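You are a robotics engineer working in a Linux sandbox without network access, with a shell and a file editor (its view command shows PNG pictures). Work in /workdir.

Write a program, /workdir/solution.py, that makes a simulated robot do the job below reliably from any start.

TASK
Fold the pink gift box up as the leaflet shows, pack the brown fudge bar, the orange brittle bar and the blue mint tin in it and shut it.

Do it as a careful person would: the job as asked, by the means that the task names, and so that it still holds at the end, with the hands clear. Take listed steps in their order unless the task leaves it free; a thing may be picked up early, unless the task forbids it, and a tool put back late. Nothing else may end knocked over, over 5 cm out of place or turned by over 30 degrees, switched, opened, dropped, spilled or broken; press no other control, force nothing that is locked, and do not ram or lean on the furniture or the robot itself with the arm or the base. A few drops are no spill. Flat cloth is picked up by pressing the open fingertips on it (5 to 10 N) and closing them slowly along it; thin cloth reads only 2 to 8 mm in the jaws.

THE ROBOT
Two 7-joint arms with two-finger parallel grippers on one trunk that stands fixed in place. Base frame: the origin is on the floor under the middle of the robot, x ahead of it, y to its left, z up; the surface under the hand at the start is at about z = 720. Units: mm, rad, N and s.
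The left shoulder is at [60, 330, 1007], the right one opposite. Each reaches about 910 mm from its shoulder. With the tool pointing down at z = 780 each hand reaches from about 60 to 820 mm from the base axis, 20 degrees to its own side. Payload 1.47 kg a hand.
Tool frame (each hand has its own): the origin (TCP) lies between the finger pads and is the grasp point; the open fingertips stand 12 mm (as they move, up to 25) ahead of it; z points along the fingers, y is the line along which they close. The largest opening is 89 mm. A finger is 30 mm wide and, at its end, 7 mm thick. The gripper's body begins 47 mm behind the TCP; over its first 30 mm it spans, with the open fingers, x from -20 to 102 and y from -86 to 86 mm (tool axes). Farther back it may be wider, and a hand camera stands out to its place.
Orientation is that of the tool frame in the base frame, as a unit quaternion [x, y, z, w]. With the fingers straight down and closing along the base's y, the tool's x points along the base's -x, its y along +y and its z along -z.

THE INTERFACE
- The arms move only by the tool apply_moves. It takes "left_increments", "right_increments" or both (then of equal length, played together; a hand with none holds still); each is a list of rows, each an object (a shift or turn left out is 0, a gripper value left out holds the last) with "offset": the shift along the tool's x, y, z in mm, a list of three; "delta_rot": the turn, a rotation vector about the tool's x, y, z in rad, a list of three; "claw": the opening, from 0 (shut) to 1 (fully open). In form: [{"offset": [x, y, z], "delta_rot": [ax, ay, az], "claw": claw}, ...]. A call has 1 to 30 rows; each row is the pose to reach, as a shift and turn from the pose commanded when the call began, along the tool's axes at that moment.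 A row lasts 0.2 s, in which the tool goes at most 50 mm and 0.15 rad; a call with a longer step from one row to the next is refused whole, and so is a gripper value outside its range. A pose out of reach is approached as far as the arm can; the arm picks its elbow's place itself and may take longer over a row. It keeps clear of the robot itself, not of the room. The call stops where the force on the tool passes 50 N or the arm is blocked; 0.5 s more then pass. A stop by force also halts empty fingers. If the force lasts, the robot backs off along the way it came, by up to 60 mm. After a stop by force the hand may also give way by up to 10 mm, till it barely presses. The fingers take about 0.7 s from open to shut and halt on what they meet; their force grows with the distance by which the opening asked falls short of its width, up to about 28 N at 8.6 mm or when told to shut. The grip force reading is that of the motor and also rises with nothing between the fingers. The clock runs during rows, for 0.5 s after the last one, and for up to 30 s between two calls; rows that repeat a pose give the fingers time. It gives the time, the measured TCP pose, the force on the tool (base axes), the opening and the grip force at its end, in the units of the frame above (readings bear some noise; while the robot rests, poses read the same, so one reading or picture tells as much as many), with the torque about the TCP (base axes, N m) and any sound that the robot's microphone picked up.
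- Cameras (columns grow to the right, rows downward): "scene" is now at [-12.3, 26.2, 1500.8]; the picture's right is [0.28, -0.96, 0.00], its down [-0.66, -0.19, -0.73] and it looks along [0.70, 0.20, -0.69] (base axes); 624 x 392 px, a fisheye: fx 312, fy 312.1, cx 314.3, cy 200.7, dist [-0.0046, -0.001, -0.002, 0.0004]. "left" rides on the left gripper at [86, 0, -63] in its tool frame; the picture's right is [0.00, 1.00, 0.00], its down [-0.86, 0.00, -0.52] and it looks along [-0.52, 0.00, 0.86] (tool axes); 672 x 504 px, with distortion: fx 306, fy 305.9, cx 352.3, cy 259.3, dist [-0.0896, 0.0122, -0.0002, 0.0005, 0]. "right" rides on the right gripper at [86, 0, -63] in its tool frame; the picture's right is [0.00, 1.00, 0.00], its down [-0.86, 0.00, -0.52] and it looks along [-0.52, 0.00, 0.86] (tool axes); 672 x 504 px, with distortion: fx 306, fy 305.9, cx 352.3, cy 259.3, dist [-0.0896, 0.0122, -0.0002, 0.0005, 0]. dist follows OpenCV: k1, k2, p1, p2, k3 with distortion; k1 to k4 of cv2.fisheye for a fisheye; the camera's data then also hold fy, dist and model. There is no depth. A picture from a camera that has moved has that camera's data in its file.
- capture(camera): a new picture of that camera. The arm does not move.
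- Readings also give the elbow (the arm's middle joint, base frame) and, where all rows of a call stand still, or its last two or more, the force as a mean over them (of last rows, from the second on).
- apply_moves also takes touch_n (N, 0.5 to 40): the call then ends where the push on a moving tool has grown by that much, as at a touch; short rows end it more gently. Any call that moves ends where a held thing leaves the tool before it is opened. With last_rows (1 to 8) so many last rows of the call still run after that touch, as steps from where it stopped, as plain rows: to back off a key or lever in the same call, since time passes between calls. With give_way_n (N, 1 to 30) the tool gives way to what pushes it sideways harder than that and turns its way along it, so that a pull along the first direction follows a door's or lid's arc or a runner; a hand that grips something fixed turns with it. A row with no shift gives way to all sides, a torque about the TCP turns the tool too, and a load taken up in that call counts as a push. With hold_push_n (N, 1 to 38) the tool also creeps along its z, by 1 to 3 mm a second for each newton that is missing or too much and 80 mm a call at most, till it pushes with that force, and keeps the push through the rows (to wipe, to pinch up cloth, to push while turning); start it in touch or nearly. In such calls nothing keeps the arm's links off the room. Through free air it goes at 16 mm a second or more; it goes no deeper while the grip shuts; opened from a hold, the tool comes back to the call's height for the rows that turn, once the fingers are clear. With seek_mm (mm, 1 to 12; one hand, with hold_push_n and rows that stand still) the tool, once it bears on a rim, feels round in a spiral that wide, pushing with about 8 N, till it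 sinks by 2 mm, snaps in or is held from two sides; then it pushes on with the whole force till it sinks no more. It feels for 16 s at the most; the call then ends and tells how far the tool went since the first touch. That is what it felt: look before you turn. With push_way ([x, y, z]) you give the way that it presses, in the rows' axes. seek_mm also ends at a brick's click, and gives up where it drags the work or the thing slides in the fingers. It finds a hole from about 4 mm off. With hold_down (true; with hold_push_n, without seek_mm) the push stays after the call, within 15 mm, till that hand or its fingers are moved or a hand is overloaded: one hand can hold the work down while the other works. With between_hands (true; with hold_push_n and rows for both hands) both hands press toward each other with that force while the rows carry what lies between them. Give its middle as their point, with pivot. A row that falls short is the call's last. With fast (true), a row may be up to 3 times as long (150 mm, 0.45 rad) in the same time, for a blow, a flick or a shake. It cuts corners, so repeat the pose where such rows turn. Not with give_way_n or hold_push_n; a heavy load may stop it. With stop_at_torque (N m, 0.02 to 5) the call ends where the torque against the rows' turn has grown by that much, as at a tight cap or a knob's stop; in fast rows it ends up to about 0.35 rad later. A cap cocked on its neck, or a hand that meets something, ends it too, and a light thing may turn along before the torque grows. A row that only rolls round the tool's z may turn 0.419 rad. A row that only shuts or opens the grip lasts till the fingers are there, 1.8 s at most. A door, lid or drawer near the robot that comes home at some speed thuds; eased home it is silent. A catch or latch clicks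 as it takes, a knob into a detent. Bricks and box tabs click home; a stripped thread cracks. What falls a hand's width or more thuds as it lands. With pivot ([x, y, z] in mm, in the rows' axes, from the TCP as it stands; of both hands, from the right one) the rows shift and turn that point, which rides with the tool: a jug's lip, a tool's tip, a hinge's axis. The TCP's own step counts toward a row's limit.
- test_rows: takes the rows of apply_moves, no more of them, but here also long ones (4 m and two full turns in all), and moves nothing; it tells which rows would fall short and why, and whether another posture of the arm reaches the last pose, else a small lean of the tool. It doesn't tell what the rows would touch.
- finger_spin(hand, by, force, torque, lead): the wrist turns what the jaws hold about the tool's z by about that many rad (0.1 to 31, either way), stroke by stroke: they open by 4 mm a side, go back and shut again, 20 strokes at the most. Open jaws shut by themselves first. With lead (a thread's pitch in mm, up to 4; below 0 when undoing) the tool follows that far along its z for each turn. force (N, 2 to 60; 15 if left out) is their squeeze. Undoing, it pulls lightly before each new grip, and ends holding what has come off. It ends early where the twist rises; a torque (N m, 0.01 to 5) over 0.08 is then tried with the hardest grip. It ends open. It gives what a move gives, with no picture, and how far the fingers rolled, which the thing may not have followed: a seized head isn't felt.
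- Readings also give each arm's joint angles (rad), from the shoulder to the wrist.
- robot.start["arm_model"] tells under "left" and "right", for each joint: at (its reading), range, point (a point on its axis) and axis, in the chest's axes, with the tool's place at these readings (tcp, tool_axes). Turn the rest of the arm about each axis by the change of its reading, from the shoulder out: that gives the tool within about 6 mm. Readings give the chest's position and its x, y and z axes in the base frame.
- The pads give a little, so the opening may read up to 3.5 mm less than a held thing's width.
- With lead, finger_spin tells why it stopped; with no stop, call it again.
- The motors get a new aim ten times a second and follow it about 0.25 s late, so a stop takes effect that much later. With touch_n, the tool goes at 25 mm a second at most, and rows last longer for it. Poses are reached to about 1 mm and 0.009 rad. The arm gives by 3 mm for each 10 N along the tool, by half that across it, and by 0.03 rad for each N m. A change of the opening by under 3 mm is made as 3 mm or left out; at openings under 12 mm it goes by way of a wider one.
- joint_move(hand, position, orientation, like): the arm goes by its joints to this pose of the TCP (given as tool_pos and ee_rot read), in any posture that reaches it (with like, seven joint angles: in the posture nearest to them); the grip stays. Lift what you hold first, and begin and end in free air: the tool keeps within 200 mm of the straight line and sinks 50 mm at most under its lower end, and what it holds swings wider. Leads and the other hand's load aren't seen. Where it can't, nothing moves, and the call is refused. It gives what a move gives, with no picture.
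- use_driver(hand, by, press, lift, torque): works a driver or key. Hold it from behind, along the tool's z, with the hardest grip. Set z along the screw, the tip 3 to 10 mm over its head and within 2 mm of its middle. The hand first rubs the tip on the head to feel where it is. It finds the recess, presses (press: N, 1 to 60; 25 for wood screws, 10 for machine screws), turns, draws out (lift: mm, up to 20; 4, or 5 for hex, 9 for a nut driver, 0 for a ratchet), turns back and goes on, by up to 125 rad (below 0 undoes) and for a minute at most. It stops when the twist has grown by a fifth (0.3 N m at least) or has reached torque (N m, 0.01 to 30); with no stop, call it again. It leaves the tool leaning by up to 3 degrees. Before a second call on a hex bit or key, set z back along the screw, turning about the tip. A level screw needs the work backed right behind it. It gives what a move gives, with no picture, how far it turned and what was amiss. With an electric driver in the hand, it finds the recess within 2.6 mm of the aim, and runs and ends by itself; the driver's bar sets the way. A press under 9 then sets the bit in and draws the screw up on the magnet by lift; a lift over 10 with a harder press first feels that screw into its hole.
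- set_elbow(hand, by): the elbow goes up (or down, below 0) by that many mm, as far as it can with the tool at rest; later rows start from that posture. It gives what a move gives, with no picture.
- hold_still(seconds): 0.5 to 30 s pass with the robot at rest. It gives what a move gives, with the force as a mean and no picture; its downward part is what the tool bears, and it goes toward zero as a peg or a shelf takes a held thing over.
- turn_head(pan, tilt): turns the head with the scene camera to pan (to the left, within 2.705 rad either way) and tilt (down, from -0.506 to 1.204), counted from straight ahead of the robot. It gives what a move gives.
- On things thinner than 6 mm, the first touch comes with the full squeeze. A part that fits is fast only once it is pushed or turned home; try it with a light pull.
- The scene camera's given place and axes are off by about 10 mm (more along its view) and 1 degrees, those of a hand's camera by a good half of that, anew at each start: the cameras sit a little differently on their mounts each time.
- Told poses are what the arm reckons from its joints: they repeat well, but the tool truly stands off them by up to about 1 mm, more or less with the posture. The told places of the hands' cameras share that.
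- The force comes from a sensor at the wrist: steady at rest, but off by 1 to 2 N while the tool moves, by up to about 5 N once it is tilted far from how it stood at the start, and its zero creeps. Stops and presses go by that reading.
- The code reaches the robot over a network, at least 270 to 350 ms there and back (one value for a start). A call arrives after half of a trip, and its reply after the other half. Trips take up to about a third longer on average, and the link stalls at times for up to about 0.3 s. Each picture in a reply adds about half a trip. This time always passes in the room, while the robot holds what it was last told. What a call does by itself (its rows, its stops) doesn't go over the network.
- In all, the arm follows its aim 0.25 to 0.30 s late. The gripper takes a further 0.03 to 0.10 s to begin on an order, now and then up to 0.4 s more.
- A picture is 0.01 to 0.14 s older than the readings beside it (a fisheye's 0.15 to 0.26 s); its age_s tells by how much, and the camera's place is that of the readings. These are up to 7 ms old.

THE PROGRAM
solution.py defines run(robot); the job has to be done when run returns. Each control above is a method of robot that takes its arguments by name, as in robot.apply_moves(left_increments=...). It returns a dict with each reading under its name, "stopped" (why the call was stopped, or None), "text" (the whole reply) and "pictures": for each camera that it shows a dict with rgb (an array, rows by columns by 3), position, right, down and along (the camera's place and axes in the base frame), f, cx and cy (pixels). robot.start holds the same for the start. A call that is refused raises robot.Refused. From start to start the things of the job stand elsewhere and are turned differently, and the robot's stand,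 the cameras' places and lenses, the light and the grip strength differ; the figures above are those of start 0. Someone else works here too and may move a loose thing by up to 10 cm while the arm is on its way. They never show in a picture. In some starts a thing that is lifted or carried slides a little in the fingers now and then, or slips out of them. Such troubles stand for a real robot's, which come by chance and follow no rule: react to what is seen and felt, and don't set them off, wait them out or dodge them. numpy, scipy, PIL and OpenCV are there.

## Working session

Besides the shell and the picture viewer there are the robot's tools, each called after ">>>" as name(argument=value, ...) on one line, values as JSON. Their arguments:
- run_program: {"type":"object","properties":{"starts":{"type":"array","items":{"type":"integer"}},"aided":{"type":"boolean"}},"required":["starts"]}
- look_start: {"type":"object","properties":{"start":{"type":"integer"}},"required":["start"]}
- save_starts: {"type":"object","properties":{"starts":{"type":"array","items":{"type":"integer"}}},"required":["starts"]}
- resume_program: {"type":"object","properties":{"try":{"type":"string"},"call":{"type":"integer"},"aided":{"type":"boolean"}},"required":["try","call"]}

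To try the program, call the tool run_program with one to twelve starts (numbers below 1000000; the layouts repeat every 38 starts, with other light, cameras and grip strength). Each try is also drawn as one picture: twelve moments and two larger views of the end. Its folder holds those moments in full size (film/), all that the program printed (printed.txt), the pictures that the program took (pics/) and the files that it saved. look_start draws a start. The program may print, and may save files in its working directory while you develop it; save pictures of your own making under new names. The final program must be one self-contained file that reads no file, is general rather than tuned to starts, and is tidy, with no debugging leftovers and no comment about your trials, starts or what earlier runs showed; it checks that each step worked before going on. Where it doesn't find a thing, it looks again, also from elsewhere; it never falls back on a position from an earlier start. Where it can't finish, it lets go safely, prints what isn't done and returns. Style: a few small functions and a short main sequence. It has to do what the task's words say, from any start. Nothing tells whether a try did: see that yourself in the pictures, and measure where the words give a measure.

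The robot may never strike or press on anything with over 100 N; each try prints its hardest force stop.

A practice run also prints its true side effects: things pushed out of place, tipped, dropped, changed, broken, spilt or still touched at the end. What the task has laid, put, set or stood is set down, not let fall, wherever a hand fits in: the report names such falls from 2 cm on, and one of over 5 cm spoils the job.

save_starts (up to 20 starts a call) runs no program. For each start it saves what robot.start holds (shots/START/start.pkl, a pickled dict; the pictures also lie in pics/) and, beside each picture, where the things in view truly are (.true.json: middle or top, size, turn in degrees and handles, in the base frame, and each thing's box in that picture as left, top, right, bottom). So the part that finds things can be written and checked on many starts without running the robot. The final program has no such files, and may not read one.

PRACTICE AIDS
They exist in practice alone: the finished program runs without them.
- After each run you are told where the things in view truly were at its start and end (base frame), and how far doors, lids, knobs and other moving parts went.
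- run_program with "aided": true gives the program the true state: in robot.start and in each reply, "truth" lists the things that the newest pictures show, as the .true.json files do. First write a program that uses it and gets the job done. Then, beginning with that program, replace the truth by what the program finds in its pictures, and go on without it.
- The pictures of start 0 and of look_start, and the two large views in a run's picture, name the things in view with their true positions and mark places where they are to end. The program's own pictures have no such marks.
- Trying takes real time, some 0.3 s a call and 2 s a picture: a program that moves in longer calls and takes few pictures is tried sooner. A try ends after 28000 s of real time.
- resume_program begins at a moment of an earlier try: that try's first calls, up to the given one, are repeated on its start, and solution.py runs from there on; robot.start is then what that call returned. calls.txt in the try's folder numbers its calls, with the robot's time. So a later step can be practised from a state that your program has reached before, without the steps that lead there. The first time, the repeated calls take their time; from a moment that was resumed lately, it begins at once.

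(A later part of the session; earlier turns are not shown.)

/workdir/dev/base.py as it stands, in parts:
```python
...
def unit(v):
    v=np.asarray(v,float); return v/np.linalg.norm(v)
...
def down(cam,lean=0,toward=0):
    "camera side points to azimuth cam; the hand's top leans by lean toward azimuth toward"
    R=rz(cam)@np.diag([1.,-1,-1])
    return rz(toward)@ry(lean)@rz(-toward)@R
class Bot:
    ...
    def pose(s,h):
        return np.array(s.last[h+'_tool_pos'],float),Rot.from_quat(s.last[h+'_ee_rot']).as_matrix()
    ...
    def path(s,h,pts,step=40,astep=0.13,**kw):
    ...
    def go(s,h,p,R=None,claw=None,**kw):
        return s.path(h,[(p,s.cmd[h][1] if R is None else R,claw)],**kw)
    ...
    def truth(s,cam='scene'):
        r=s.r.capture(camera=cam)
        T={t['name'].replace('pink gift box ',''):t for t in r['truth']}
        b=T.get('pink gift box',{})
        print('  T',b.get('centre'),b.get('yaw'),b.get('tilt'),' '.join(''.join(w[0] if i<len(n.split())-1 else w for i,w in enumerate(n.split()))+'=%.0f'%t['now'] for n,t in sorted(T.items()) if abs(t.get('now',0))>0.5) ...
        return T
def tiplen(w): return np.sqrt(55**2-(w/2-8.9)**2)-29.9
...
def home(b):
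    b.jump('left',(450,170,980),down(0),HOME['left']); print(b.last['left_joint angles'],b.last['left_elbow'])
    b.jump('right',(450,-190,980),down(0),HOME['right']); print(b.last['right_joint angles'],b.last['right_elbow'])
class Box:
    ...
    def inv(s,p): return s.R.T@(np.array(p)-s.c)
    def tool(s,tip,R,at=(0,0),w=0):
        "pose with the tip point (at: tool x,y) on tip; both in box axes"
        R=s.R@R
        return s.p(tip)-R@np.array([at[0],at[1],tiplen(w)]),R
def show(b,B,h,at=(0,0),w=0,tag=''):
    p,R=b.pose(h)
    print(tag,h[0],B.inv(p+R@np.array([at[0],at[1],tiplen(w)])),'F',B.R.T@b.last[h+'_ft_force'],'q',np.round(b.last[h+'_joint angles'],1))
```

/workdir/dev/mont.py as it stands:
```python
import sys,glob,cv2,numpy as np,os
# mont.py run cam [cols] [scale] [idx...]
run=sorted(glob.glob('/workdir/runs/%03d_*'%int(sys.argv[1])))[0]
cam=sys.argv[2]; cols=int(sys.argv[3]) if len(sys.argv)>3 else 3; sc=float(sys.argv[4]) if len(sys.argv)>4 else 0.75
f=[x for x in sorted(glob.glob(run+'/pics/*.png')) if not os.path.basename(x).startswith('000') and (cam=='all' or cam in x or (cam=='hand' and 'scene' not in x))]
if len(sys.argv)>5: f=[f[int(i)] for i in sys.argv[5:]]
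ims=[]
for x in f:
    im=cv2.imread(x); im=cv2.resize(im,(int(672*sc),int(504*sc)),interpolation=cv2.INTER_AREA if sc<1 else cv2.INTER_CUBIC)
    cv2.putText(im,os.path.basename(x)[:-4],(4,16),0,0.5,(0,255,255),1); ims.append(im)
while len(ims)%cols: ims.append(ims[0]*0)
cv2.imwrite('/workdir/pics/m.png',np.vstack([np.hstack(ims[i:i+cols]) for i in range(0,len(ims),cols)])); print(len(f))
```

>>> run_program(starts=[11], aided=true)

```text
start 11: the program ran to its end; ended at 56 s after 33 calls; force stops 0; side effects: gift box is still touched; picture: runs/008_start11/film.png
truly, at the start (base frame, mm): pink gift box middle [546.0, -45.0, 721.0], turned -70.0 degrees; brown fudge bar middle [334.0, 90.0, 728.0], turned -5.0 degrees; pink gift box inside top [548.0, -44.0, 723.0], turned -70.0 degrees; orange brittle bar middle [478.0, -265.0, 728.0], turned -134.0 degrees; blue mint tin middle [780.0, -295.0, 728.0], turned -140.0 degrees; pink gift box left lid wing middle [656.0, 92.0, 721.0], turned to 0.0 degrees (shut 90.0, open 0.0); pink gift box left back ear middle [583.0, 76.0, 721.0], turned to 0.0 degrees (shut 90.0, open 0.0); pink gift box left side middle [512.0, 51.0, 721.0], turned to -0.0 degrees (shut 90.0, open 0.0); pink gift box lid middle [685.0, 5.0, 721.0], turned to 0.0 degrees (shut 90.0, open 0.0); pink gift box lid flap middle [747.0, 28.0, 721.0], turned to 0.0 degrees (shut 90.0, open 0.0); pink gift box back wall middle [618.0, -19.0, 721.0], turned to 0.0 degrees (shut 90.0, open 0.0); pink gift box left front ear middle [439.0, 24.0, 721.0], turned to -0.0 degrees (shut 90.0, open 0.0); pink gift box right lid wing middle [718.0, -79.0, 721.0], turned to 0.0 degrees (shut 90.0, open 0.0); pink gift box inner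 wall middle [432.0, -86.0, 721.0], turned to 0.0 degrees (shut 90.0, open 0.0); pink gift box right back ear middle [652.0, -114.0, 721.0], turned to 0.0 degrees (shut 90.0, open 0.0); pink gift box right front ear middle [508.0, -166.0, 721.0], turned to -0.0 degrees (shut 90.0, open 0.0)
truly, at the end (base frame, mm): pink gift box middle [549.0, -43.0, 721.0], turned -70.0 degrees; brown fudge bar middle [334.0, 90.0, 728.0], turned -5.0 degrees; pink gift box inside top [551.0, -43.0, 723.0], turned -70.0 degrees; orange brittle bar middle [478.0, -265.0, 728.0], turned -134.0 degrees; pink gift box right side middle [584.0, -138.0, 722.0], turned to 0.0 degrees (shut 90.0, open 0.0); pink gift box left side middle [514.0, 52.0, 722.0], turned to -0.0 degrees (shut 90.0, open 0.0); pink gift box right front ear middle [511.0, -165.0, 722.0], turned to 0.0 degrees (shut 90.0, open 0.0); pink gift box left back ear middle [585.0, 77.0, 722.0], turned to 0.0 degrees (shut 90.0, open 0.0); pink gift box front wall middle [478.0, -70.0, 722.0], turned to 0.0 degrees (shut 90.0, open 0.0); pink gift box wall top middle [456.0, -78.0, 722.0], turned to -0.0 degrees (shut 90.0, open 0.0); pink gift box right back ear middle [655.0, -112.0, 722.0], turned to 0.0 degrees (shut 90.0, open 0.0); pink gift box left front ear middle [442.0, 25.0, 722.0], turned to 0.0 degrees (shut 90.0, open 0.0); pink gift box back wall middle [621.0, -17.0, 722.0], turned to 0.0 degrees (shut 90.0, open 0.0); pink gift box inner wall middle [435.0, -85.0, 722.0], turned to -0.0 degrees (shut 90.0, open 0.0); pink gift box left lid wing middle [658.0, 94.0, 722.0], turned to 0.0 degrees (shut 90.0, open 0.0); pink gift box lid middle [687.0, 7.0, 722.0], turned to -0.0 degrees (shut 90.0,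 open 0.0)
truly, parts that move: pink gift box left lid wing turns from 90 (shut) to 0 (open) degrees: 0 at the start, 0 to 0 on the way, 0 at the end; pink gift box left back ear turns from 90 (shut) to 0 (open) degrees: 0 at the start, 0 to 0 on the way, 0 at the end; pink gift box left side turns from 90 (shut) to 0 (open) degrees: -0 at the start, -0 to -0 on the way, -0 at the end; pink gift box lid turns from 90 (shut) to 0 (open) degrees: 0 at the start, 0 to 0 on the way, -0 at the end; pink gift box lid flap turns from 90 (shut) to 0 (open) degrees: 0 at the start, 0 to 0 on the way, 0 at the end; pink gift box back wall turns from 90 (shut) to 0 (open) degrees: 0 at the start, 0 to 0 on the way, 0 at the end; pink gift box left front ear turns from 90 (shut) to 0 (open) degrees: -0 at the start, -0 to -0 on the way, 0 at the end; pink gift box right lid wing turns from 90 (shut) to 0 (open) degrees: 0 at the start, 0 to 0 on the way, 0 at the end
[0.312, -0.166, 0.073, 2.182, 0.016, 1.127, 0.379] [62.0, 325.0, 1305.1]
[0.318, -0.19, 0.024, 2.206, 0.007, 1.126, 0.333] [56.0, -329.9, 1305.2]
 r [ 70.3 -18.8   3.3] F [-0.2 -7.6 20.4] q [0.2 0.6 0.  1.9 0.6 0.8 1. ]
 l [-129.9   19.2    1.1] F [ 0.1 -0.   0. ] q [0.4 0.6 0.1 2.  0.1 0.5 0.8]
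 l [-124.4   19.8    1. ] F [-0.3  0.   0.5] q [0.4 0.6 0.1 2.  0.1 0.5 0.8]
 l [-123.2   19.8    1. ] F [-0.  -0.1 -0.1] q [0.4 0.6 0.1 2.  0.1 0.5 0.8]
 l [-121.7   19.5    1.2] F [-0.2 -0.  -0.2] q [0.4 0.6 0.1 2.  0.1 0.5 0.8]
 l [-121.7   19.5    1.3] F [-0.3  0.1 -0.2] q [0.4 0.6 0.1 2.  0.1 0.5 0.8]
 l [-120.9   19.8    1.7] F [-0.8  0.2 -0.2] q [0.4 0.6 0.1 2.  0.1 0.5 0.8]
 l [-119.5   19.9    2.8] F [-1.4 -0.4  3.3] q [0.4 0.6 0.1 2.  0.1 0.5 0.8]
 l [-117.9   20.2    3.2] F [-1.8 -0.4  2.9] q [0.4 0.6 0.1 2.  0.1 0.5 0.8]
 l [-117.5   20.3    3.2] F [-2. -0.  3.] q [0.4 0.6 0.1 2.  0.1 0.5 0.8]
3 l [-116.5   19.2    3.8] F [-0.2  0.1  0.5] q [0.4 0.6 0.1 2.  0.1 0.5 0.8]
  T [549.0, -44.0, 721.0] -70.0 0 
6 l [-116.7   19.4    5. ] F [-0.1 -0.1 -0.4] q [0.4 0.6 0.1 2.  0.1 0.5 0.8]
  T [549.0, -44.0, 721.0] -70.0 0 
10 l [-116.9   19.2    7.3] F [-0.  -0.1 -0.1] q [0.4 0.6 0.1 2.  0.1 0.5 0.8]
  T [549.0, -44.0, 721.0] -70.0 0 
15 l [-116.2   19.8   10.4] F [-0.2 -0.2 -0.2] q [0.4 0.6 0.1 2.  0.1 0.5 0.8]
  T [549.0, -44.0, 721.0] -70.0 0 
20 l [-115.1   19.4   13.4] F [-0.3  0.  -0.3] q [0.4 0.6 0.1 2.  0.1 0.5 0.8]
  T [549.0, -44.0, 721.0] -70.0 0 
30 l [-112.7   19.6   19.2] F [-0.3 -0.1 -0.4] q [0.4 0.6 0.1 2.  0.1 0.5 0.8]
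  T [549.0, -44.0, 721.0] -70.0 0 
45 l [-106.4   19.4   26.4] F [-0.2 -0.  -0.2] q [0.4 0.6 0.1 1.9 0.1 0.5 0.8]
  T [549.0, -44.0, 721.0] -70.0 0 
60 l [-99.5  19.2  32.3] F [-0.3 -0.1 -0.4] q [0.5 0.6 0.1 1.9 0.1 0.6 0.9]
  T [549.0, -43.0, 721.0] -70.0 0 
  T [549.0, -43.0, 721.0] -70.0 0
```

```bash
cd /workdir && cat > dev/t1.py <<'E'
def run(robot):
    b=Bot(robot); home(b)
    P=np.array([500,190,720.])
    def probe(R,claw,w,tag):
        pts=np.array([[sx*15,sy*(w/2+7),tiplen(w)] for sx in(-1,1) for sy in(-1,1)])
        low=(pts@R.T)[:,2].min()
        b.path('left',[(P+(0,0,-low+25),R,claw),(P+(0,0,-low+5),R,claw)])
        b.go('left',P+(0,0,-low-6),R,touch_n=2,step=1)
        b.path('left',[b.cmd['left']]*2)
        p,Q=b.pose('left'); low=(pts@Q.T)[:,2].min()
        print(tag,'h %.2f'%(p[2]-720),'n',np.round(-Q[2],3).tolist(),'dev %.2f'%(p[2]+low-720),'F',b.last['left_ft_force'][2])
        b.go('left',p+(0,0,30))
    b.go('left',P+(0,0,100),down(0),0)
    probe(down(0),0,0,'c0')
    for t in (90,180):
        for a in (5,10,20,30,45,55): probe(down(0 if t==90 else -20,a,t-(0 if t==90 else 20)),0,0,('c',t,a))
    probe(down(0),1,88.8,'o0')
    b.go('left',(450,100,900),down(0),0)
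    a=unit([0,1,-0.05]);d=np.array([0,0,1.]);d=unit(d-a*(d@a));r=np.cross(d,a)
    b.go('right',(450,-150,950),down(-90,0,0))
    Rr=down(-90,55,-90)
    b.go('right',(450,-60,900),Rr); print(b.pose('right')[0],b.last['right_joint angles'])
    b.go('left',(450,30,900),down(0),0)
    robot.capture(camera='right')
    b.go('left',(450,60,900),down(0),0)
    b.go('left',(450,60,900),down(90),0)
    b.go('left',(450,20,900),down(90),0)
    robot.capture(camera='right')
    b.path('left',[((450,20,900),down(90),0.3)]*3)
    robot.capture(camera='right')
    b.go('left',(450,70,940),down(90),0)
    robot.capture(camera='right')
E
cat dev/base.py dev/t1.py > solution.py
```

```text
(no output)
```

>>> run_program(starts=[11])

```text
start 11: the program ran to its end; ended at 126 s after 72 calls; force stops 0; side effects: none; picture: runs/009_start11/film.png
truly, at the start (base frame, mm): pink gift box middle [546.0, -45.0, 721.0], turned -70.0 degrees; brown fudge bar middle [334.0, 90.0, 728.0], turned -5.0 degrees; pink gift box inside top [548.0, -44.0, 723.0], turned -70.0 degrees; orange brittle bar middle [478.0, -265.0, 728.0], turned -134.0 degrees; blue mint tin middle [780.0, -295.0, 728.0], turned -140.0 degrees; pink gift box left lid wing middle [656.0, 92.0, 721.0], turned to 0.0 degrees (shut 90.0, open 0.0); pink gift box left back ear middle [583.0, 76.0, 721.0], turned to 0.0 degrees (shut 90.0, open 0.0); pink gift box left side middle [512.0, 51.0, 721.0], turned to -0.0 degrees (shut 90.0, open 0.0); pink gift box lid middle [685.0, 5.0, 721.0], turned to 0.0 degrees (shut 90.0, open 0.0); pink gift box lid flap middle [747.0, 28.0, 721.0], turned to 0.0 degrees (shut 90.0, open 0.0); pink gift box back wall middle [618.0, -19.0, 721.0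], turned to 0.0 degrees (shut 90.0, open 0.0); pink gift box left front ear middle [439.0, 24.0, 721.0], turned to -0.0 degrees (shut 90.0, open 0.0); pink gift box right lid wing middle [718.0, -79.0, 721.0], turned to 0.0 degrees (shut 90.0, open 0.0); pink gift box inner wall middle [432.0, -86.0, 721.0], turned to 0.0 degrees (shut 90.0, open 0.0); pink gift box right back ear middle [652.0, -114.0, 721.0], turned to 0.0 degrees (shut 90.0, open 0.0); pink gift box right front ear middle [508.0, -166.0, 721.0], turned to -0.0 degrees (shut 90.0, open 0.0)
truly, at the end (base frame, mm): pink gift box middle [546.0, -45.0, 721.0], turned -70.0 degrees; brown fudge bar middle [334.0, 90.0, 728.0], turned -5.0 degrees; pink gift box inside top [548.0, -44.0, 723.0], turned -70.0 degrees; orange brittle bar middle [478.0, -265.0, 728.0], turned -134.0 degrees; blue mint tin middle [780.0, -295.0, 728.0], turned -140.0 degrees; pink gift box wall top middle [453.0, -78.0, 721.0], turned to -0.0 degrees (shut 90.0, open 0.0); pink gift box front wall middle [475.0, -70.0, 721.0], turned to -0.0 degrees (shut 90.0, open 0.0); pink gift box inner wall middle [432.0, -86.0, 721.0], turned to 0.0 degrees (shut 90.0, open 0.0); pink gift box left front ear middle [439.0, 24.0, 721.0], turned to -0.0 degrees (shut 90.0, open 0.0); pink gift box right front ear middle [508.0, -166.0, 721.0], turned to -0.0 degrees (shut 90.0, open 0.0); pink gift box left side middle [512.0, 51.0, 721.0], turned to -0.0 degrees (shut 90.0, open 0.0); pink gift box right side middle [581.0, -140.0, 721.0], turned to -0.0 degrees (shut 90.0, open 0.0); pink gift box back wall middle [618.0, -19.0, 721.0], turned to 0.0 degrees (shut 90.0, open 0.0); pink gift box left back ear middle [583.0, 76.0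, 721.0], turned to 0.0 degrees (shut 90.0, open 0.0); pink gift box right back ear middle [652.0, -114.0, 721.0], turned to 0.0 degrees (shut 90.0, open 0.0); pink gift box left lid wing middle [656.0, 92.0, 721.0], turned to 0.0 degrees (shut 90.0, open 0.0)
truly, parts that move: pink gift box left lid wing turns from 90 (shut) to 0 (open) degrees: 0 at the start, 0 to 0 on the way, 0 at the end; pink gift box left back ear turns from 90 (shut) to 0 (open) degrees: 0 at the start, 0 to 0 on the way, 0 at the end; pink gift box left side turns from 90 (shut) to 0 (open) degrees: -0 at the start, -0 to -0 on the way, -0 at the end; pink gift box lid turns from 90 (shut) to 0 (open) degrees: 0 at the start, 0 to 0 on the way, 0 at the end; pink gift box lid flap turns from 90 (shut) to 0 (open) degrees: 0 at the start, 0 to 0 on the way, 0 at the end; pink gift box back wall turns from 90 (shut) to 0 (open) degrees: 0 at the start, 0 to 0 on the way, 0 at the end; pink gift box left front ear turns from 90 (shut) to 0 (open) degrees: -0 at the start, -0 to -0 on the way, -0 at the end; pink gift box right lid wing turns from 90 (shut) to 0 (open) degrees: 0 at the start, 0 to 0 on the way, 0 at the end
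[0.312, -0.166, 0.073, 2.182, 0.016, 1.127, 0.379] [62.0, 325.0, 1305.1]
[0.318, -0.19, 0.024, 2.206, 0.007, 1.126, 0.333] [56.0, -329.9, 1305.2]
c0 h 24.20 n [-0.0, -0.002, 1.0] dev -0.19 F 0.0
('c', 90, 5) h 24.40 n [-0.0, -0.088, 0.996] dev -0.50 F 0.3
('c', 90, 10) h 24.40 n [-0.002, -0.169, 0.986] dev -0.84 F -0.1
('c', 90, 20) h 24.20 n [0.001, -0.343, 0.939] dev -1.11 F 0.0
('c', 90, 30) h 23.10 n [0.001, -0.499, 0.867] dev -1.53 F 0.4
('c', 90, 45) h 20.70 n [-0.001, -0.707, 0.707] dev -1.49 F -0.3
('c', 90, 55) h 20.10 n [-0.002, -0.821, 0.571] dev 0.41 F -0.2
('c', 180, 5) h 25.70 n [-0.085, 0.001, 0.996] dev 0.13 F 0.2
('c', 180, 10) h 26.40 n [-0.175, 0.003, 0.984] dev -0.25 F -0.3
('c', 180, 20) h 28.10 n [-0.342, -0.003, 0.94] dev 0.04 F -0.4
('c', 180, 30) h 28.70 n [-0.502, 0.003, 0.865] dev 0.07 F -0.3
('c', 180, 45) h 27.80 n [-0.705, -0.007, 0.709] dev -0.10 F -0.2
('c', 180, 55) h 26.10 n [-0.82, 0.003, 0.572] dev -0.16 F -0.6
o0 h 12.30 n [-0.004, 0.004, 1.0] dev -0.07 F 0.5
[450.9 -59.8 901.1] [0.258, 0.049, 0.028, 2.398, 1.337, 0.934, 0.862]
```

```bash
cd /workdir && python3 dev/mont.py 9 hand 2 1.3
```

```text
4
```

View /workdir/pics/m.png

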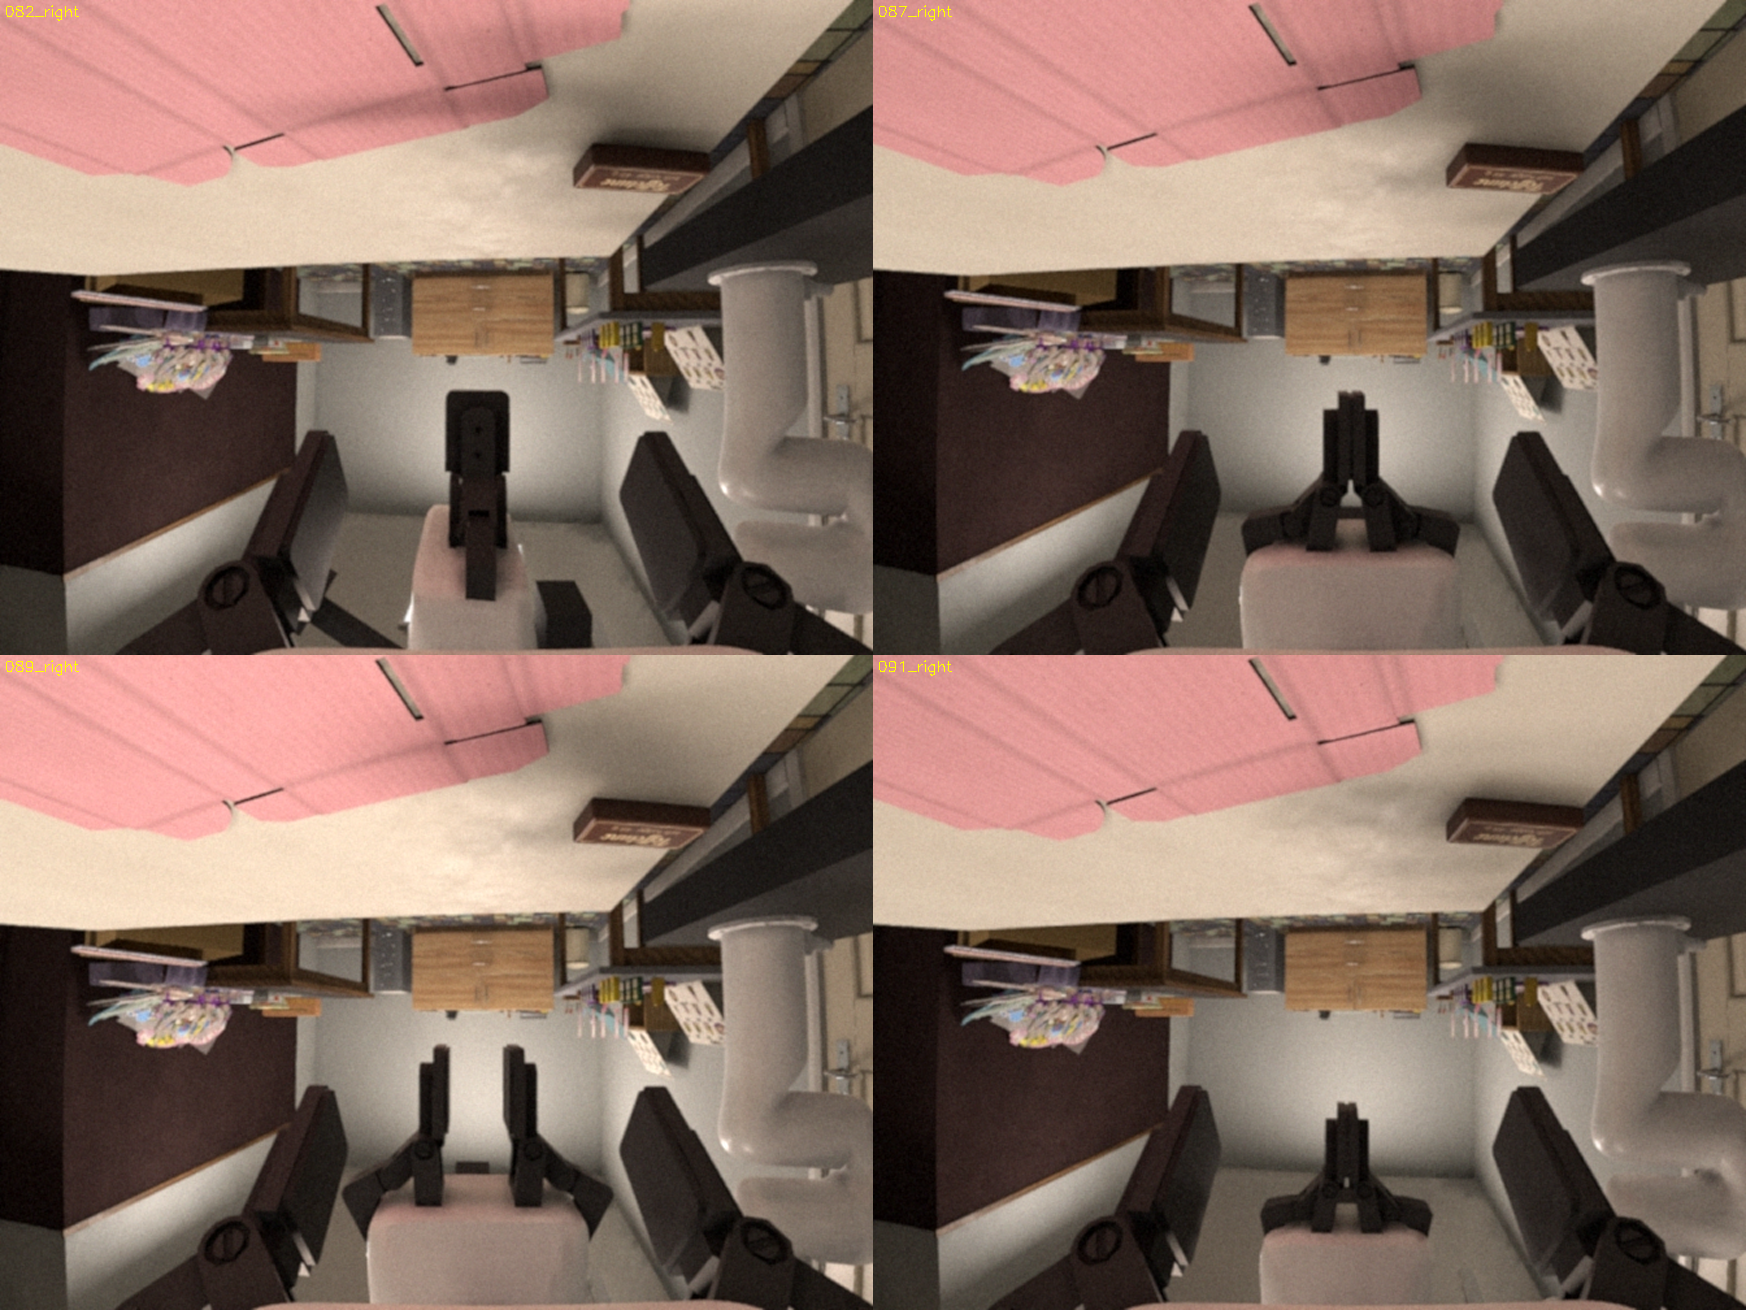

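```bash
cd /workdir
cat > dev/t1.py <<'E'
def run(robot):
    b=Bot(robot); home(b)
    B=Box((546,-45),-70)
    Rh=down(0,25,0)
    b.path('right',[(*B.tool((50,0,120),Rh,(15,0)),0),B.tool((50,0,12),Rh,(15,0))])
    b.go('right',*B.tool((50,0,-3),Rh,(15,0)),touch_n=3,step=3)
    b.path('right',[b.cmd['right']]*6,hold_push_n=30,hold_down=True,push_way=list(b.cmd['right'][1].T@[0,0,-1.])); show(b,B,'right',(15,0))
    Rw=down(180); at=(-15,0)
    b.go('left',b.cmd['left'][0],down(90),0)
    b.path('left',[(*B.tool((-130,0,120),Rw,at),0),B.tool((-130,0,10),Rw,at)])
    b.go('left',*B.tool((-130,0,-3),Rw,at),touch_n=2,step=2)
    z0=B.inv(b.pose('left')[0])[2]-tiplen(0)
    b.go('left',*B.tool((-115,0,z0-0.2),Rw,at),touch_n=4,step=2); show(b,B,'left',at)
    def push(dz,n=12,k=5):
        p,R=b.cmd['left']
        b.path('left',[(p+(0,0,dz*(i+1)/k),R) for i in range(k)],hold_push_n=n,push_way=list(R.T@B.R@[1,0,0.])); show(b,B,'left',at)
    push(0)
    for i in range(6):
        push(4); b.truth('left')
E
cat dev/base.py dev/t1.py > solution.py
```

```text
(no output)
```

>>> run_program(starts=[11], aided=true)

```text
start 11: the program ran to its end; ended at 43 s after 22 calls; force stops 0; side effects: gift box is still touched; picture: runs/010_start11/film.png
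truly, at the start (base frame, mm): pink gift box middle [546.0, -45.0, 721.0], turned -70.0 degrees; brown fudge bar middle [334.0, 90.0, 728.0], turned -5.0 degrees; pink gift box inside top [548.0, -44.0, 723.0], turned -70.0 degrees; orange brittle bar middle [478.0, -265.0, 728.0], turned -134.0 degrees; blue mint tin middle [780.0, -295.0, 728.0], turned -140.0 degrees; pink gift box left lid wing middle [656.0, 92.0, 721.0], turned to 0.0 degrees (shut 90.0, open 0.0); pink gift box left back ear middle [583.0, 76.0, 721.0], turned to 0.0 degrees (shut 90.0, open 0.0); pink gift box left side middle [512.0, 51.0, 721.0], turned to -0.0 degrees (shut 90.0, open 0.0); pink gift box lid middle [685.0, 5.0, 721.0], turned to 0.0 degrees (shut 90.0, open 0.0); pink gift box lid flap middle [747.0, 28.0, 721.0], turned to 0.0 degrees (shut 90.0, open 0.0); pink gift box back wall middle [618.0, -19.0, 721.0], turned to 0.0 degrees (shut 90.0, open 0.0); pink gift box left front ear middle [439.0, 24.0, 721.0], turned to -0.0 degrees (shut 90.0, open 0.0); pink gift box right lid wing middle [718.0, -79.0, 721.0], turned to 0.0 degrees (shut 90.0, open 0.0); pink gift box inner wall middle [432.0, -86.0, 721.0], turned to 0.0 degrees (shut 90.0, open 0.0); pink gift box right back ear middle [652.0, -114.0, 721.0], turned to 0.0 degrees (shut 90.0, open 0.0); pink gift box right front ear middle [508.0, -166.0, 721.0], turned to -0.0 degrees (shut 90.0, open 0.0)
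truly, at the end (base frame, mm): pink gift box middle [552.0, -45.0, 721.0], turned -70.0 degrees; brown fudge bar middle [334.0, 90.0, 728.0], turned -5.0 degrees; pink gift box inside top [554.0, -45.0, 723.0], turned -70.0 degrees; orange brittle bar middle [478.0, -265.0, 728.0], turned -134.0 degrees; pink gift box left side middle [517.0, 50.0, 724.0], turned to 7.0 degrees (shut 90.0, open 0.0); pink gift box right side middle [587.0, -140.0, 721.0], turned to 0.0 degrees (shut 90.0, open 0.0); pink gift box left front ear middle [445.0, 23.0, 724.0], turned to 0.0 degrees (shut 90.0, open 0.0); pink gift box front wall middle [480.0, -72.0, 722.0], turned to 0.0 degrees (shut 90.0, open 0.0); pink gift box left back ear middle [588.0, 75.0, 724.0], turned to 0.0 degrees (shut 90.0, open 0.0); pink gift box back wall middle [624.0, -19.0, 721.0], turned to 0.0 degrees (shut 90.0, open 0.0); pink gift box right back ear middle [658.0, -114.0, 722.0], turned to 0.0 degrees (shut 90.0, open 0.0); pink gift box right front ear middle [514.0, -167.0, 722.0], turned to 0.0 degrees (shut 90.0, open 0.0); pink gift box wall top middle [459.0, -79.0, 722.0], turned to -0.0 degrees (shut 90.0, open 0.0); pink gift box inner wall middle [438.0, -87.0, 722.0], turned to -0.0 degrees (shut 90.0, open 0.0); pink gift box lid middle [690.0, 6.0, 722.0], turned to -0.0 degrees (shut 90.0, open 0.0); pink gift box right lid wing middle [724.0, -79.0, 721.0], turned to 0.0 degrees (shut 90.0, open 0.0)
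truly, parts that move: pink gift box left lid wing turns from 90 (shut) to 0 (open) degrees: 0 at the start, 0 to 0 on the way, 0 at the end; pink gift box left back ear turns from 90 (shut) to 0 (open) degrees: 0 at the start, 0 to 0 on the way, 0 at the end; pink gift box left side turns from 90 (shut) to 0 (open) degrees: -0 at the start, -0 to 24.6 on the way, 7 at the end; pink gift box lid turns from 90 (shut) to 0 (open) degrees: 0 at the start, 0 to 0 on the way, -0 at the end; pink gift box lid flap turns from 90 (shut) to 0 (open) degrees: 0 at the start, 0 to 0 on the way, 0 at the end; pink gift box back wall turns from 90 (shut) to 0 (open) degrees: 0 at the start, 0 to 0 on the way, 0 at the end; pink gift box left front ear turns from 90 (shut) to 0 (open) degrees: -0 at the start, -0 to -0 on the way, 0 at the end; pink gift box right lid wing turns from 90 (shut) to 0 (open) degrees: 0 at the start, 0 to 0 on the way, 0 at the end
[0.374, -0.166, 0.016, 2.183, 0.005, 1.126, 0.387] [63.0, 328.0, 1305.1]
[0.295, -0.192, 0.047, 2.211, 0.005, 1.121, 0.342] [55.0, -328.9, 1305.2]
 r [50.1  2.2  3.3] F [  0.8 -12.4  29.8] q [0.3 0.6 0.  1.8 0.6 0.8 1.1]
 l [-129.8   -1.7    0. ] F [-0.1 -0.1  0. ] q [ 0.4  0.5  0.2  2.1 -0.1  0.6  2.5]
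 l [-120.9   -0.1    0. ] F [-12.4  -2.7   5.5] q [ 0.4  0.5  0.1  2.1 -0.1  0.6  2.5]
 l [-120.4    0.3    0.1] F [-10.9   0.   -0.2] q [ 0.4  0.5  0.1  2.1 -0.1  0.6  2.5]
  T [550.0, -44.0, 721.0] -70.0 0 
 l [-119.6    0.8    3.9] F [-11.7   0.6  -0.9] q [ 0.4  0.5  0.1  2.1 -0.1  0.6  2.5]
  T [551.0, -44.0, 721.0] -70.0 0 lside=6
 l [-118.2    1.     7.9] F [-10.4   1.8  -1.6] q [ 0.4  0.5  0.1  2.1 -0.1  0.6  2.5]
  T [551.0, -45.0, 721.0] -70.0 0 lside=12
 l [-117.2    1.2   11.7] F [-11.    0.8  -1.3] q [ 0.4  0.5  0.1  2.1 -0.1  0.6  2.5]
  T [552.0, -45.0, 721.0] -70.0 0 lside=18
 l [-115.6    0.9   15.9] F [-11.2   0.5   0.4] q [ 0.4  0.5  0.1  2.1 -0.1  0.6  2.5]
  T [552.0, -45.0, 721.0] -70.0 0 lside=25
 l [-94.2  -1.1  24.2] F [-0.2 -0.  -0.2] q [ 0.4  0.5  0.2  2.  -0.1  0.6  2.5]
  T [552.0, -45.0, 721.0] -70.0 0 lside=7
```

```bash
cd /workdir && cat > dev/t1.py <<'E'
def run(robot):
    b=Bot(robot)
    B=Box((552,-45),-70)
    Rw=down(180); at=(-15,0)
    b.path('left',[B.tool((-125,0,30),Rw,at),B.tool((-125,0,0.7),Rw,at)])
    b.path('right',[b.cmd['right']]*3,hold_push_n=25,hold_down=True,push_way=list(b.cmd['right'][1].T@[0,0,-1.])); show(b,B,'right',(15,0))
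    def P(a,r,off=0):
        t=np.radians(a); return (-81.5-r*np.cos(t)-off*np.sin(t),0,1.5+r*np.sin(t)-off*np.cos(t))
    b.path('left',[B.tool((-118,0,0.7),Rw,at)]*2,step=2); show(b,B,'left',at)
    for a0,a1 in ((7,20),(20,35),(35,50)):
        b.path('left',[B.tool(np.array(P(a,37))-(0,0,5.5),Rw,at) for a in np.arange(a0,a1+1,2.5)]+[B.tool(np.array(P(a1,37))-(0,0,5.5),Rw,at)]*2); show(b,B,'left',at,tag=a1)
    b.truth('left')
    b.go('left',*B.tool((-125,0,5),Rw,at),step=5); b.truth('left')
    a0=35
    for a1 in (70,90,110,130):
        b.path('left',[B.tool(P(a,30,1.5),Rw,at) for a in np.arange(a0,a1+1,5)]+[B.tool(P(a1,30,1.5),Rw,at)]*2); show(b,B,'left',at,tag=a1)
        b.truth('left')
        a0=a1-35
        b.path('left',[B.tool(P(a,30,1.5),Rw,at) for a in np.arange(a1,a0-1,-5)]); b.truth('left')
E
cat dev/base.py dev/t1.py > solution.py
```

```text
(no output)
```

>>> resume_program(try="runs/010_start11", call=22, aided=true)

```text
start 11: the program ran to its end; ended at 89 s after 25 calls; force stops 0; side effects: gift box is still touched; gift box left side is still touched; picture: runs/011_start11/film.png
truly, at the start (base frame, mm): pink gift box middle [546.0, -45.0, 721.0], turned -70.0 degrees; brown fudge bar middle [334.0, 90.0, 728.0], turned -5.0 degrees; pink gift box inside top [548.0, -44.0, 723.0], turned -70.0 degrees; orange brittle bar middle [478.0, -265.0, 728.0], turned -134.0 degrees; blue mint tin middle [780.0, -295.0, 728.0], turned -140.0 degrees; pink gift box left lid wing middle [656.0, 92.0, 721.0], turned to 0.0 degrees (shut 90.0, open 0.0); pink gift box left back ear middle [583.0, 76.0, 721.0], turned to 0.0 degrees (shut 90.0, open 0.0); pink gift box left side middle [512.0, 51.0, 721.0],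 turned to -0.0 degrees (shut 90.0, open 0.0); pink gift box lid middle [685.0, 5.0, 721.0], turned to 0.0 degrees (shut 90.0, open 0.0); pink gift box lid flap middle [747.0, 28.0, 721.0], turned to 0.0 degrees (shut 90.0, open 0.0); pink gift box back wall middle [618.0, -19.0, 721.0], turned to 0.0 degrees (shut 90.0, open 0.0); pink gift box left front ear middle [439.0, 24.0, 721.0], turned to -0.0 degrees (shut 90.0, open 0.0); pink gift box right lid wing middle [718.0, -79.0, 721.0], turned to 0.0 degrees (shut 90.0, open 0.0); pink gift box inner wall middle [432.0, -86.0, 721.0], turned to 0.0 degrees (shut 90.0, open 0.0); pink gift box right back ear middle [652.0, -114.0, 721.0], turned to 0.0 degrees (shut 90.0, open 0.0); pink gift box right front ear middle [508.0, -166.0, 721.0], turned to -0.0 degrees (shut 90.0, open 0.0)
truly, at the end (base frame, mm): pink gift box middle [553.0, -45.0, 721.0], turned -70.0 degrees; brown fudge bar middle [334.0, 90.0, 728.0], turned -5.0 degrees; pink gift box inside top [555.0, -45.0, 723.0], turned -70.0 degrees; orange brittle bar middle [478.0, -265.0, 728.0], turned -134.0 degrees; pink gift box left side middle [526.0, 30.0, 741.0], turned to 93.9 degrees (shut 90.0, open 0.0); pink gift box right side middle [588.0, -140.0, 722.0], turned to 0.0 degrees (shut 90.0, open 0.0); pink gift box left back ear middle [597.0, 56.0, 741.0], turned to 0.0 degrees (shut 90.0, open 0.0); pink gift box left front ear middle [453.0, 4.0, 741.0], turned to 0.0 degrees (shut 90.0, open 0.0); pink gift box front wall middle [482.0, -71.0, 722.0], turned to 0.0 degrees (shut 90.0, open 0.0); pink gift box back wall middle [625.0, -19.0, 722.0], turned to 0.0 degrees (shut 90.0, open 0.0); pink gift box right back ear middle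 [659.0, -114.0, 722.0], turned to 0.0 degrees (shut 90.0, open 0.0); pink gift box right front ear middle [515.0, -167.0, 722.0], turned to 0.0 degrees (shut 90.0, open 0.0); pink gift box wall top middle [460.0, -79.0, 722.0], turned to -0.0 degrees (shut 90.0, open 0.0); pink gift box inner wall middle [439.0, -87.0, 722.0], turned to -0.0 degrees (shut 90.0, open 0.0); pink gift box lid middle [692.0, 6.0, 722.0], turned to -0.0 degrees (shut 90.0, open 0.0); pink gift box right lid wing middle [725.0, -79.0, 722.0], turned to 0.0 degrees (shut 90.0, open 0.0)
truly, parts that move: pink gift box left lid wing turns from 90 (shut) to 0 (open) degrees: 0 at the start, 0 to 0 on the way, 0 at the end; pink gift box left back ear turns from 90 (shut) to 0 (open) degrees: 0 at the start, 0 to 0 on the way, 0 at the end; pink gift box left side turns from 90 (shut) to 0 (open) degrees: -0 at the start, -0 to 127.1 on the way, 93.9 at the end; pink gift box lid turns from 90 (shut) to 0 (open) degrees: 0 at the start, 0 to 0 on the way, -0 at the end; pink gift box lid flap turns from 90 (shut) to 0 (open) degrees: 0 at the start, 0 to 0 on the way, 0 at the end; pink gift box back wall turns from 90 (shut) to 0 (open) degrees: 0 at the start, 0 to 0 on the way, 0 at the end; pink gift box left front ear turns from 90 (shut) to 0 (open) degrees: -0 at the start, -0 to -0 on the way, 0 at the end; pink gift box right lid wing turns from 90 (shut) to 0 (open) degrees: 0 at the start, 0 to 0 on the way, 0 at the end
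 r [50.9  0.5  3.1] F [ 1.5 -3.6 23.8] q [0.3 0.6 0.  1.8 0.6 0.8 1.1]
 l [-120.7    0.5   -0.2] F [-4.4 -0.1  1.1] q [ 0.4  0.5  0.1  2.1 -0.1  0.6  2.5]
20 l [-119.6    0.7    6.6] F [-4.   1.  -1.1] q [ 0.4  0.5  0.1  2.1 -0.1  0.6  2.5]
35 l [-117.     0.8   14.3] F [-6.8 -0.5 -1.2] q [ 0.4  0.5  0.1  2.1 -0.1  0.6  2.5]
50 l [-111.     0.9   23.1] F [-9.7 -1.3  3.3] q [ 0.4  0.5  0.1  2.  -0.1  0.7  2.5]
  T [552.0, -45.0, 721.0] -70.0 0 lside=43
  T [553.0, -45.0, 721.0] -70.0 0 lside=20
70 l [-94.5   1.6  29.7] F [-3.8  0.6  0.7] q [ 0.4  0.5  0.1  2.  -0.1  0.7  2.5]
  T [553.0, -45.0, 721.0] -70.0 0 lside=72
  T [553.0, -45.0, 721.0] -70.0 0 lside=50
90 l [-83.4   0.3  31.2] F [-3.2 -0.8  0. ] q [ 0.4  0.5  0.1  2.  -0.1  0.7  2.5]
  T [553.0, -45.0, 721.0] -70.0 0 lside=89
  T [553.0, -45.0, 721.0] -70.0 0 lside=63
110 l [-73.9   0.4  30.5] F [-3.7  0.5  0.2] q [ 0.4  0.5  0.1  1.9 -0.1  0.7  2.6]
  T [553.0, -45.0, 721.0] -70.0 0 lside=107
  T [553.0, -45.0, 721.0] -70.0 0 lside=78
130 l [-64.5   0.5  26. ] F [-3.2 -0.4  0.9] q [ 0.4  0.6  0.2  1.9 -0.1  0.7  2.6]
  T [553.0, -45.0, 721.0] -70.0 0 lside=127
  T [553.0, -45.0, 721.0] -70.0 0 lside=94
```

```bash
cd /workdir
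cat >> dev/base.py <<'E'
def turn(b,h,p,az0,az1,claw=None,R1=None):
    "vertical tool from azimuth az0 to az1 (unwrapped) while going to p"
    p0=b.cmd[h][0]; n=int(abs(az1-az0)//45)+1
    b.path(h,[(p0+(np.array(p)-p0)*i/n,down(az0+(az1-az0)*i/n),claw) for i in range(1,n+1)])
def boxof(T): return Box(T['pink gift box']['centre'],T['pink gift box']['yaw'])
E
cat > dev/t1.py <<'E'
def run(robot):
    b=Bot(robot); home(b)
    b.go('left',(400,300,980))
    B=Box((530,-164),-29)
    turn(b,'right',B.p(0,0,60),0,61,1)
    b.go('right',B.p(0,0,22))
    b.go('right',B.p(0,0,8),touch_n=2,step=2); print(b.pose('right')[0])
    b.path('right',[b.cmd['right']]*3,hold_push_n=6); print(b.pose('right')[0],b.last['right_ft_force'])
    p=b.cmd['right'][0]
    b.path('right',[((500,-20,p[2]),down(61))],hold_push_n=6,step=15); print(b.pose('right')[0],b.last['right_ft_force'])
    b.truth()
    p=b.cmd['right'][0]
    b.path('right',[((500,-20+40*i/4,p[2]),down(61-151*i/4)) for i in range(1,5)],hold_push_n=6,step=15,astep=0.1); print(b.pose('right')[0],b.last['right_ft_force'],b.last['right_torque'])
    b.truth()
    b.go('right',b.cmd['right'][0]+(0,0,100))
    b.go('right',(430,-250,950),down(0))
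    b.truth()
E
cat dev/base.py dev/t1.py > solution.py
```

```text
(no output)
```

>>> run_program(starts=[28], aided=true)

```text
start 28: the program ran to its end; ended at 33 s after 14 calls; force stops 0; side effects: none; picture: runs/012_start28/film.png
truly, at the start (base frame, mm): pink gift box middle [530.0, -164.0, 721.0], turned -29.0 degrees; brown fudge bar middle [285.0, -105.0, 728.0], turned 62.0 degrees; pink gift box inside top [531.0, -163.0, 723.0], turned -29.0 degrees; orange brittle bar middle [345.0, -356.0, 728.0], turned -106.0 degrees; blue mint tin middle [668.0, -275.0, 728.0], turned 89.0 degrees; pink gift box left lid wing middle [524.0, 11.0, 721.0], turned to 0.0 degrees (shut 90.0, open 0.0); pink gift box left back ear middle [479.0, -49.0, 721.0], turned to 0.0 degrees (shut 90.0, open 0.0); pink gift box left side middle [442.0, -115.0, 721.0], turned to -0.0 degrees (shut 90.0, open 0.0); pink gift box lid middle [603.0, -36.0, 721.0], turned to 0.0 degrees (shut 90.0, open 0.0); pink gift box back wall middle [568.0, -98.0, 721.0], turned to 0.0 degrees (shut 90.0, open 0.0); pink gift box lid flap middle [635.0, 22.0, 721.0], turned to 0.0 degrees (shut 90.0, open 0.0); pink gift box left front ear middle [404.0, -182.0, 721.0], turned to -0.0 degrees (shut 90.0, open 0.0); pink gift box right lid wing middle [683.0, -79.0, 721.0], turned to 0.0 degrees (shut 90.0, open 0.0); pink gift box right back ear middle [655.0, -148.0, 721.0], turned to 0.0 degrees (shut 90.0, open 0.0); pink gift box front wall middle [493.0, -231.0, 721.0], turned to -0.0 degrees (shut 90.0, open 0.0); pink gift box wall top middle [482.0, -251.0, 721.0], turned to -0.0 degrees (shut 90.0, open 0.0)
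truly, at the end (base frame, mm): pink gift box middle [487.0, -70.0, 722.0], turned -41.0 degrees; brown fudge bar middle [285.0, -105.0, 728.0], turned 62.0 degrees; pink gift box inside top [488.0, -69.0, 723.0], turned -41.0 degrees; orange brittle bar middle [345.0, -356.0, 728.0], turned -106.0 degrees; blue mint tin middle [668.0, -275.0, 728.0], turned 89.0 degrees; pink gift box inner wall middle [407.0, -162.0, 722.0], turned to 0.0 degrees (shut 90.0, open 0.0); pink gift box right front ear middle [512.0, -195.0, 722.0], turned to 0.3 degrees (shut 90.0, open 0.0); pink gift box wall top middle [421.0, -145.0, 722.0], turned to -0.0 degrees (shut 90.0, open 0.0); pink gift box front wall middle [436.0, -128.0, 722.0], turned to 0.2 degrees (shut 90.0, open 0.0); pink gift box right side middle [563.0, -137.0, 722.0], turned to 0.0 degrees (shut 90.0, open 0.0); pink gift box left front ear middle [360.0, -62.0, 722.0], turned to 0.2 degrees (shut 90.0, open 0.0); pink gift box left side middle [411.0, -3.0, 722.0], turned to 0.0 degrees (shut 90.0, open 0.0); pink gift box right back ear middle [612.0, -80.0, 722.0], turned to 0.0 degrees (shut 90.0, open 0.0); pink gift box left lid wing middle [517.0, 102.0, 722.0], turned to 0.0 degrees (shut 90.0, open 0.0); pink gift box back wall middle [537.0, -13.0, 722.0], turned to -0.0 degrees (shut 90.0, open 0.0); pink gift box left back ear middle [461.0, 53.0, 722.0], turned to 0.1 degrees (shut 90.0, open 0.0)
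truly, parts that move: pink gift box left lid wing turns from 90 (shut) to 0 (open) degrees: 0 at the start, 0 to 0 on the way, 0 at the end; pink gift box left back ear turns from 90 (shut) to 0 (open) degrees: 0 at the start, 0 to 0.1 on the way, 0.1 at the end; pink gift box left side turns from 90 (shut) to 0 (open) degrees: -0 at the start, -0 to -0 on the way, 0 at the end; pink gift box lid turns from 90 (shut) to 0 (open) degrees: 0 at the start, 0 to 0 on the way, 0 at the end; pink gift box back wall turns from 90 (shut) to 0 (open) degrees: 0 at the start, 0 to 0 on the way, -0 at the end; pink gift box lid flap turns from 90 (shut) to 0 (open) degrees: 0 at the start, 0 to 0 on the way, 0 at the end; pink gift box left front ear turns from 90 (shut) to 0 (open) degrees: -0 at the start, -0 to 0.2 on the way, 0.2 at the end; pink gift box right lid wing turns from 90 (shut) to 0 (open) degrees: 0 at the start, 0 to 0 on the way, 0 at the end
[0.304, -0.169, 0.082, 2.187, 0.01, 1.121, 0.379] [61.2, 324.9, 1305.2]
[0.328, -0.194, 0.016, 2.21, 0.003, 1.124, 0.339] [55.0, -331.1, 1304.9]
[ 529.9 -164.   736.2]
[ 530.  -164.   735.9] [-3.3, -1.8, 8.3]
[500.2 -20.5 735.9] [-0.1, -3.4, 7.7]
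  T [518.0, -68.0, 721.0] -30.0 0 
[499.6  22.5 736.3] [0.7, -0.3, 5.9] [-0.05, 0.01, 0.17]
  T [487.0, -70.0, 722.0] -41.0 0 
  T [487.0, -70.0, 722.0] -41.0 0
```

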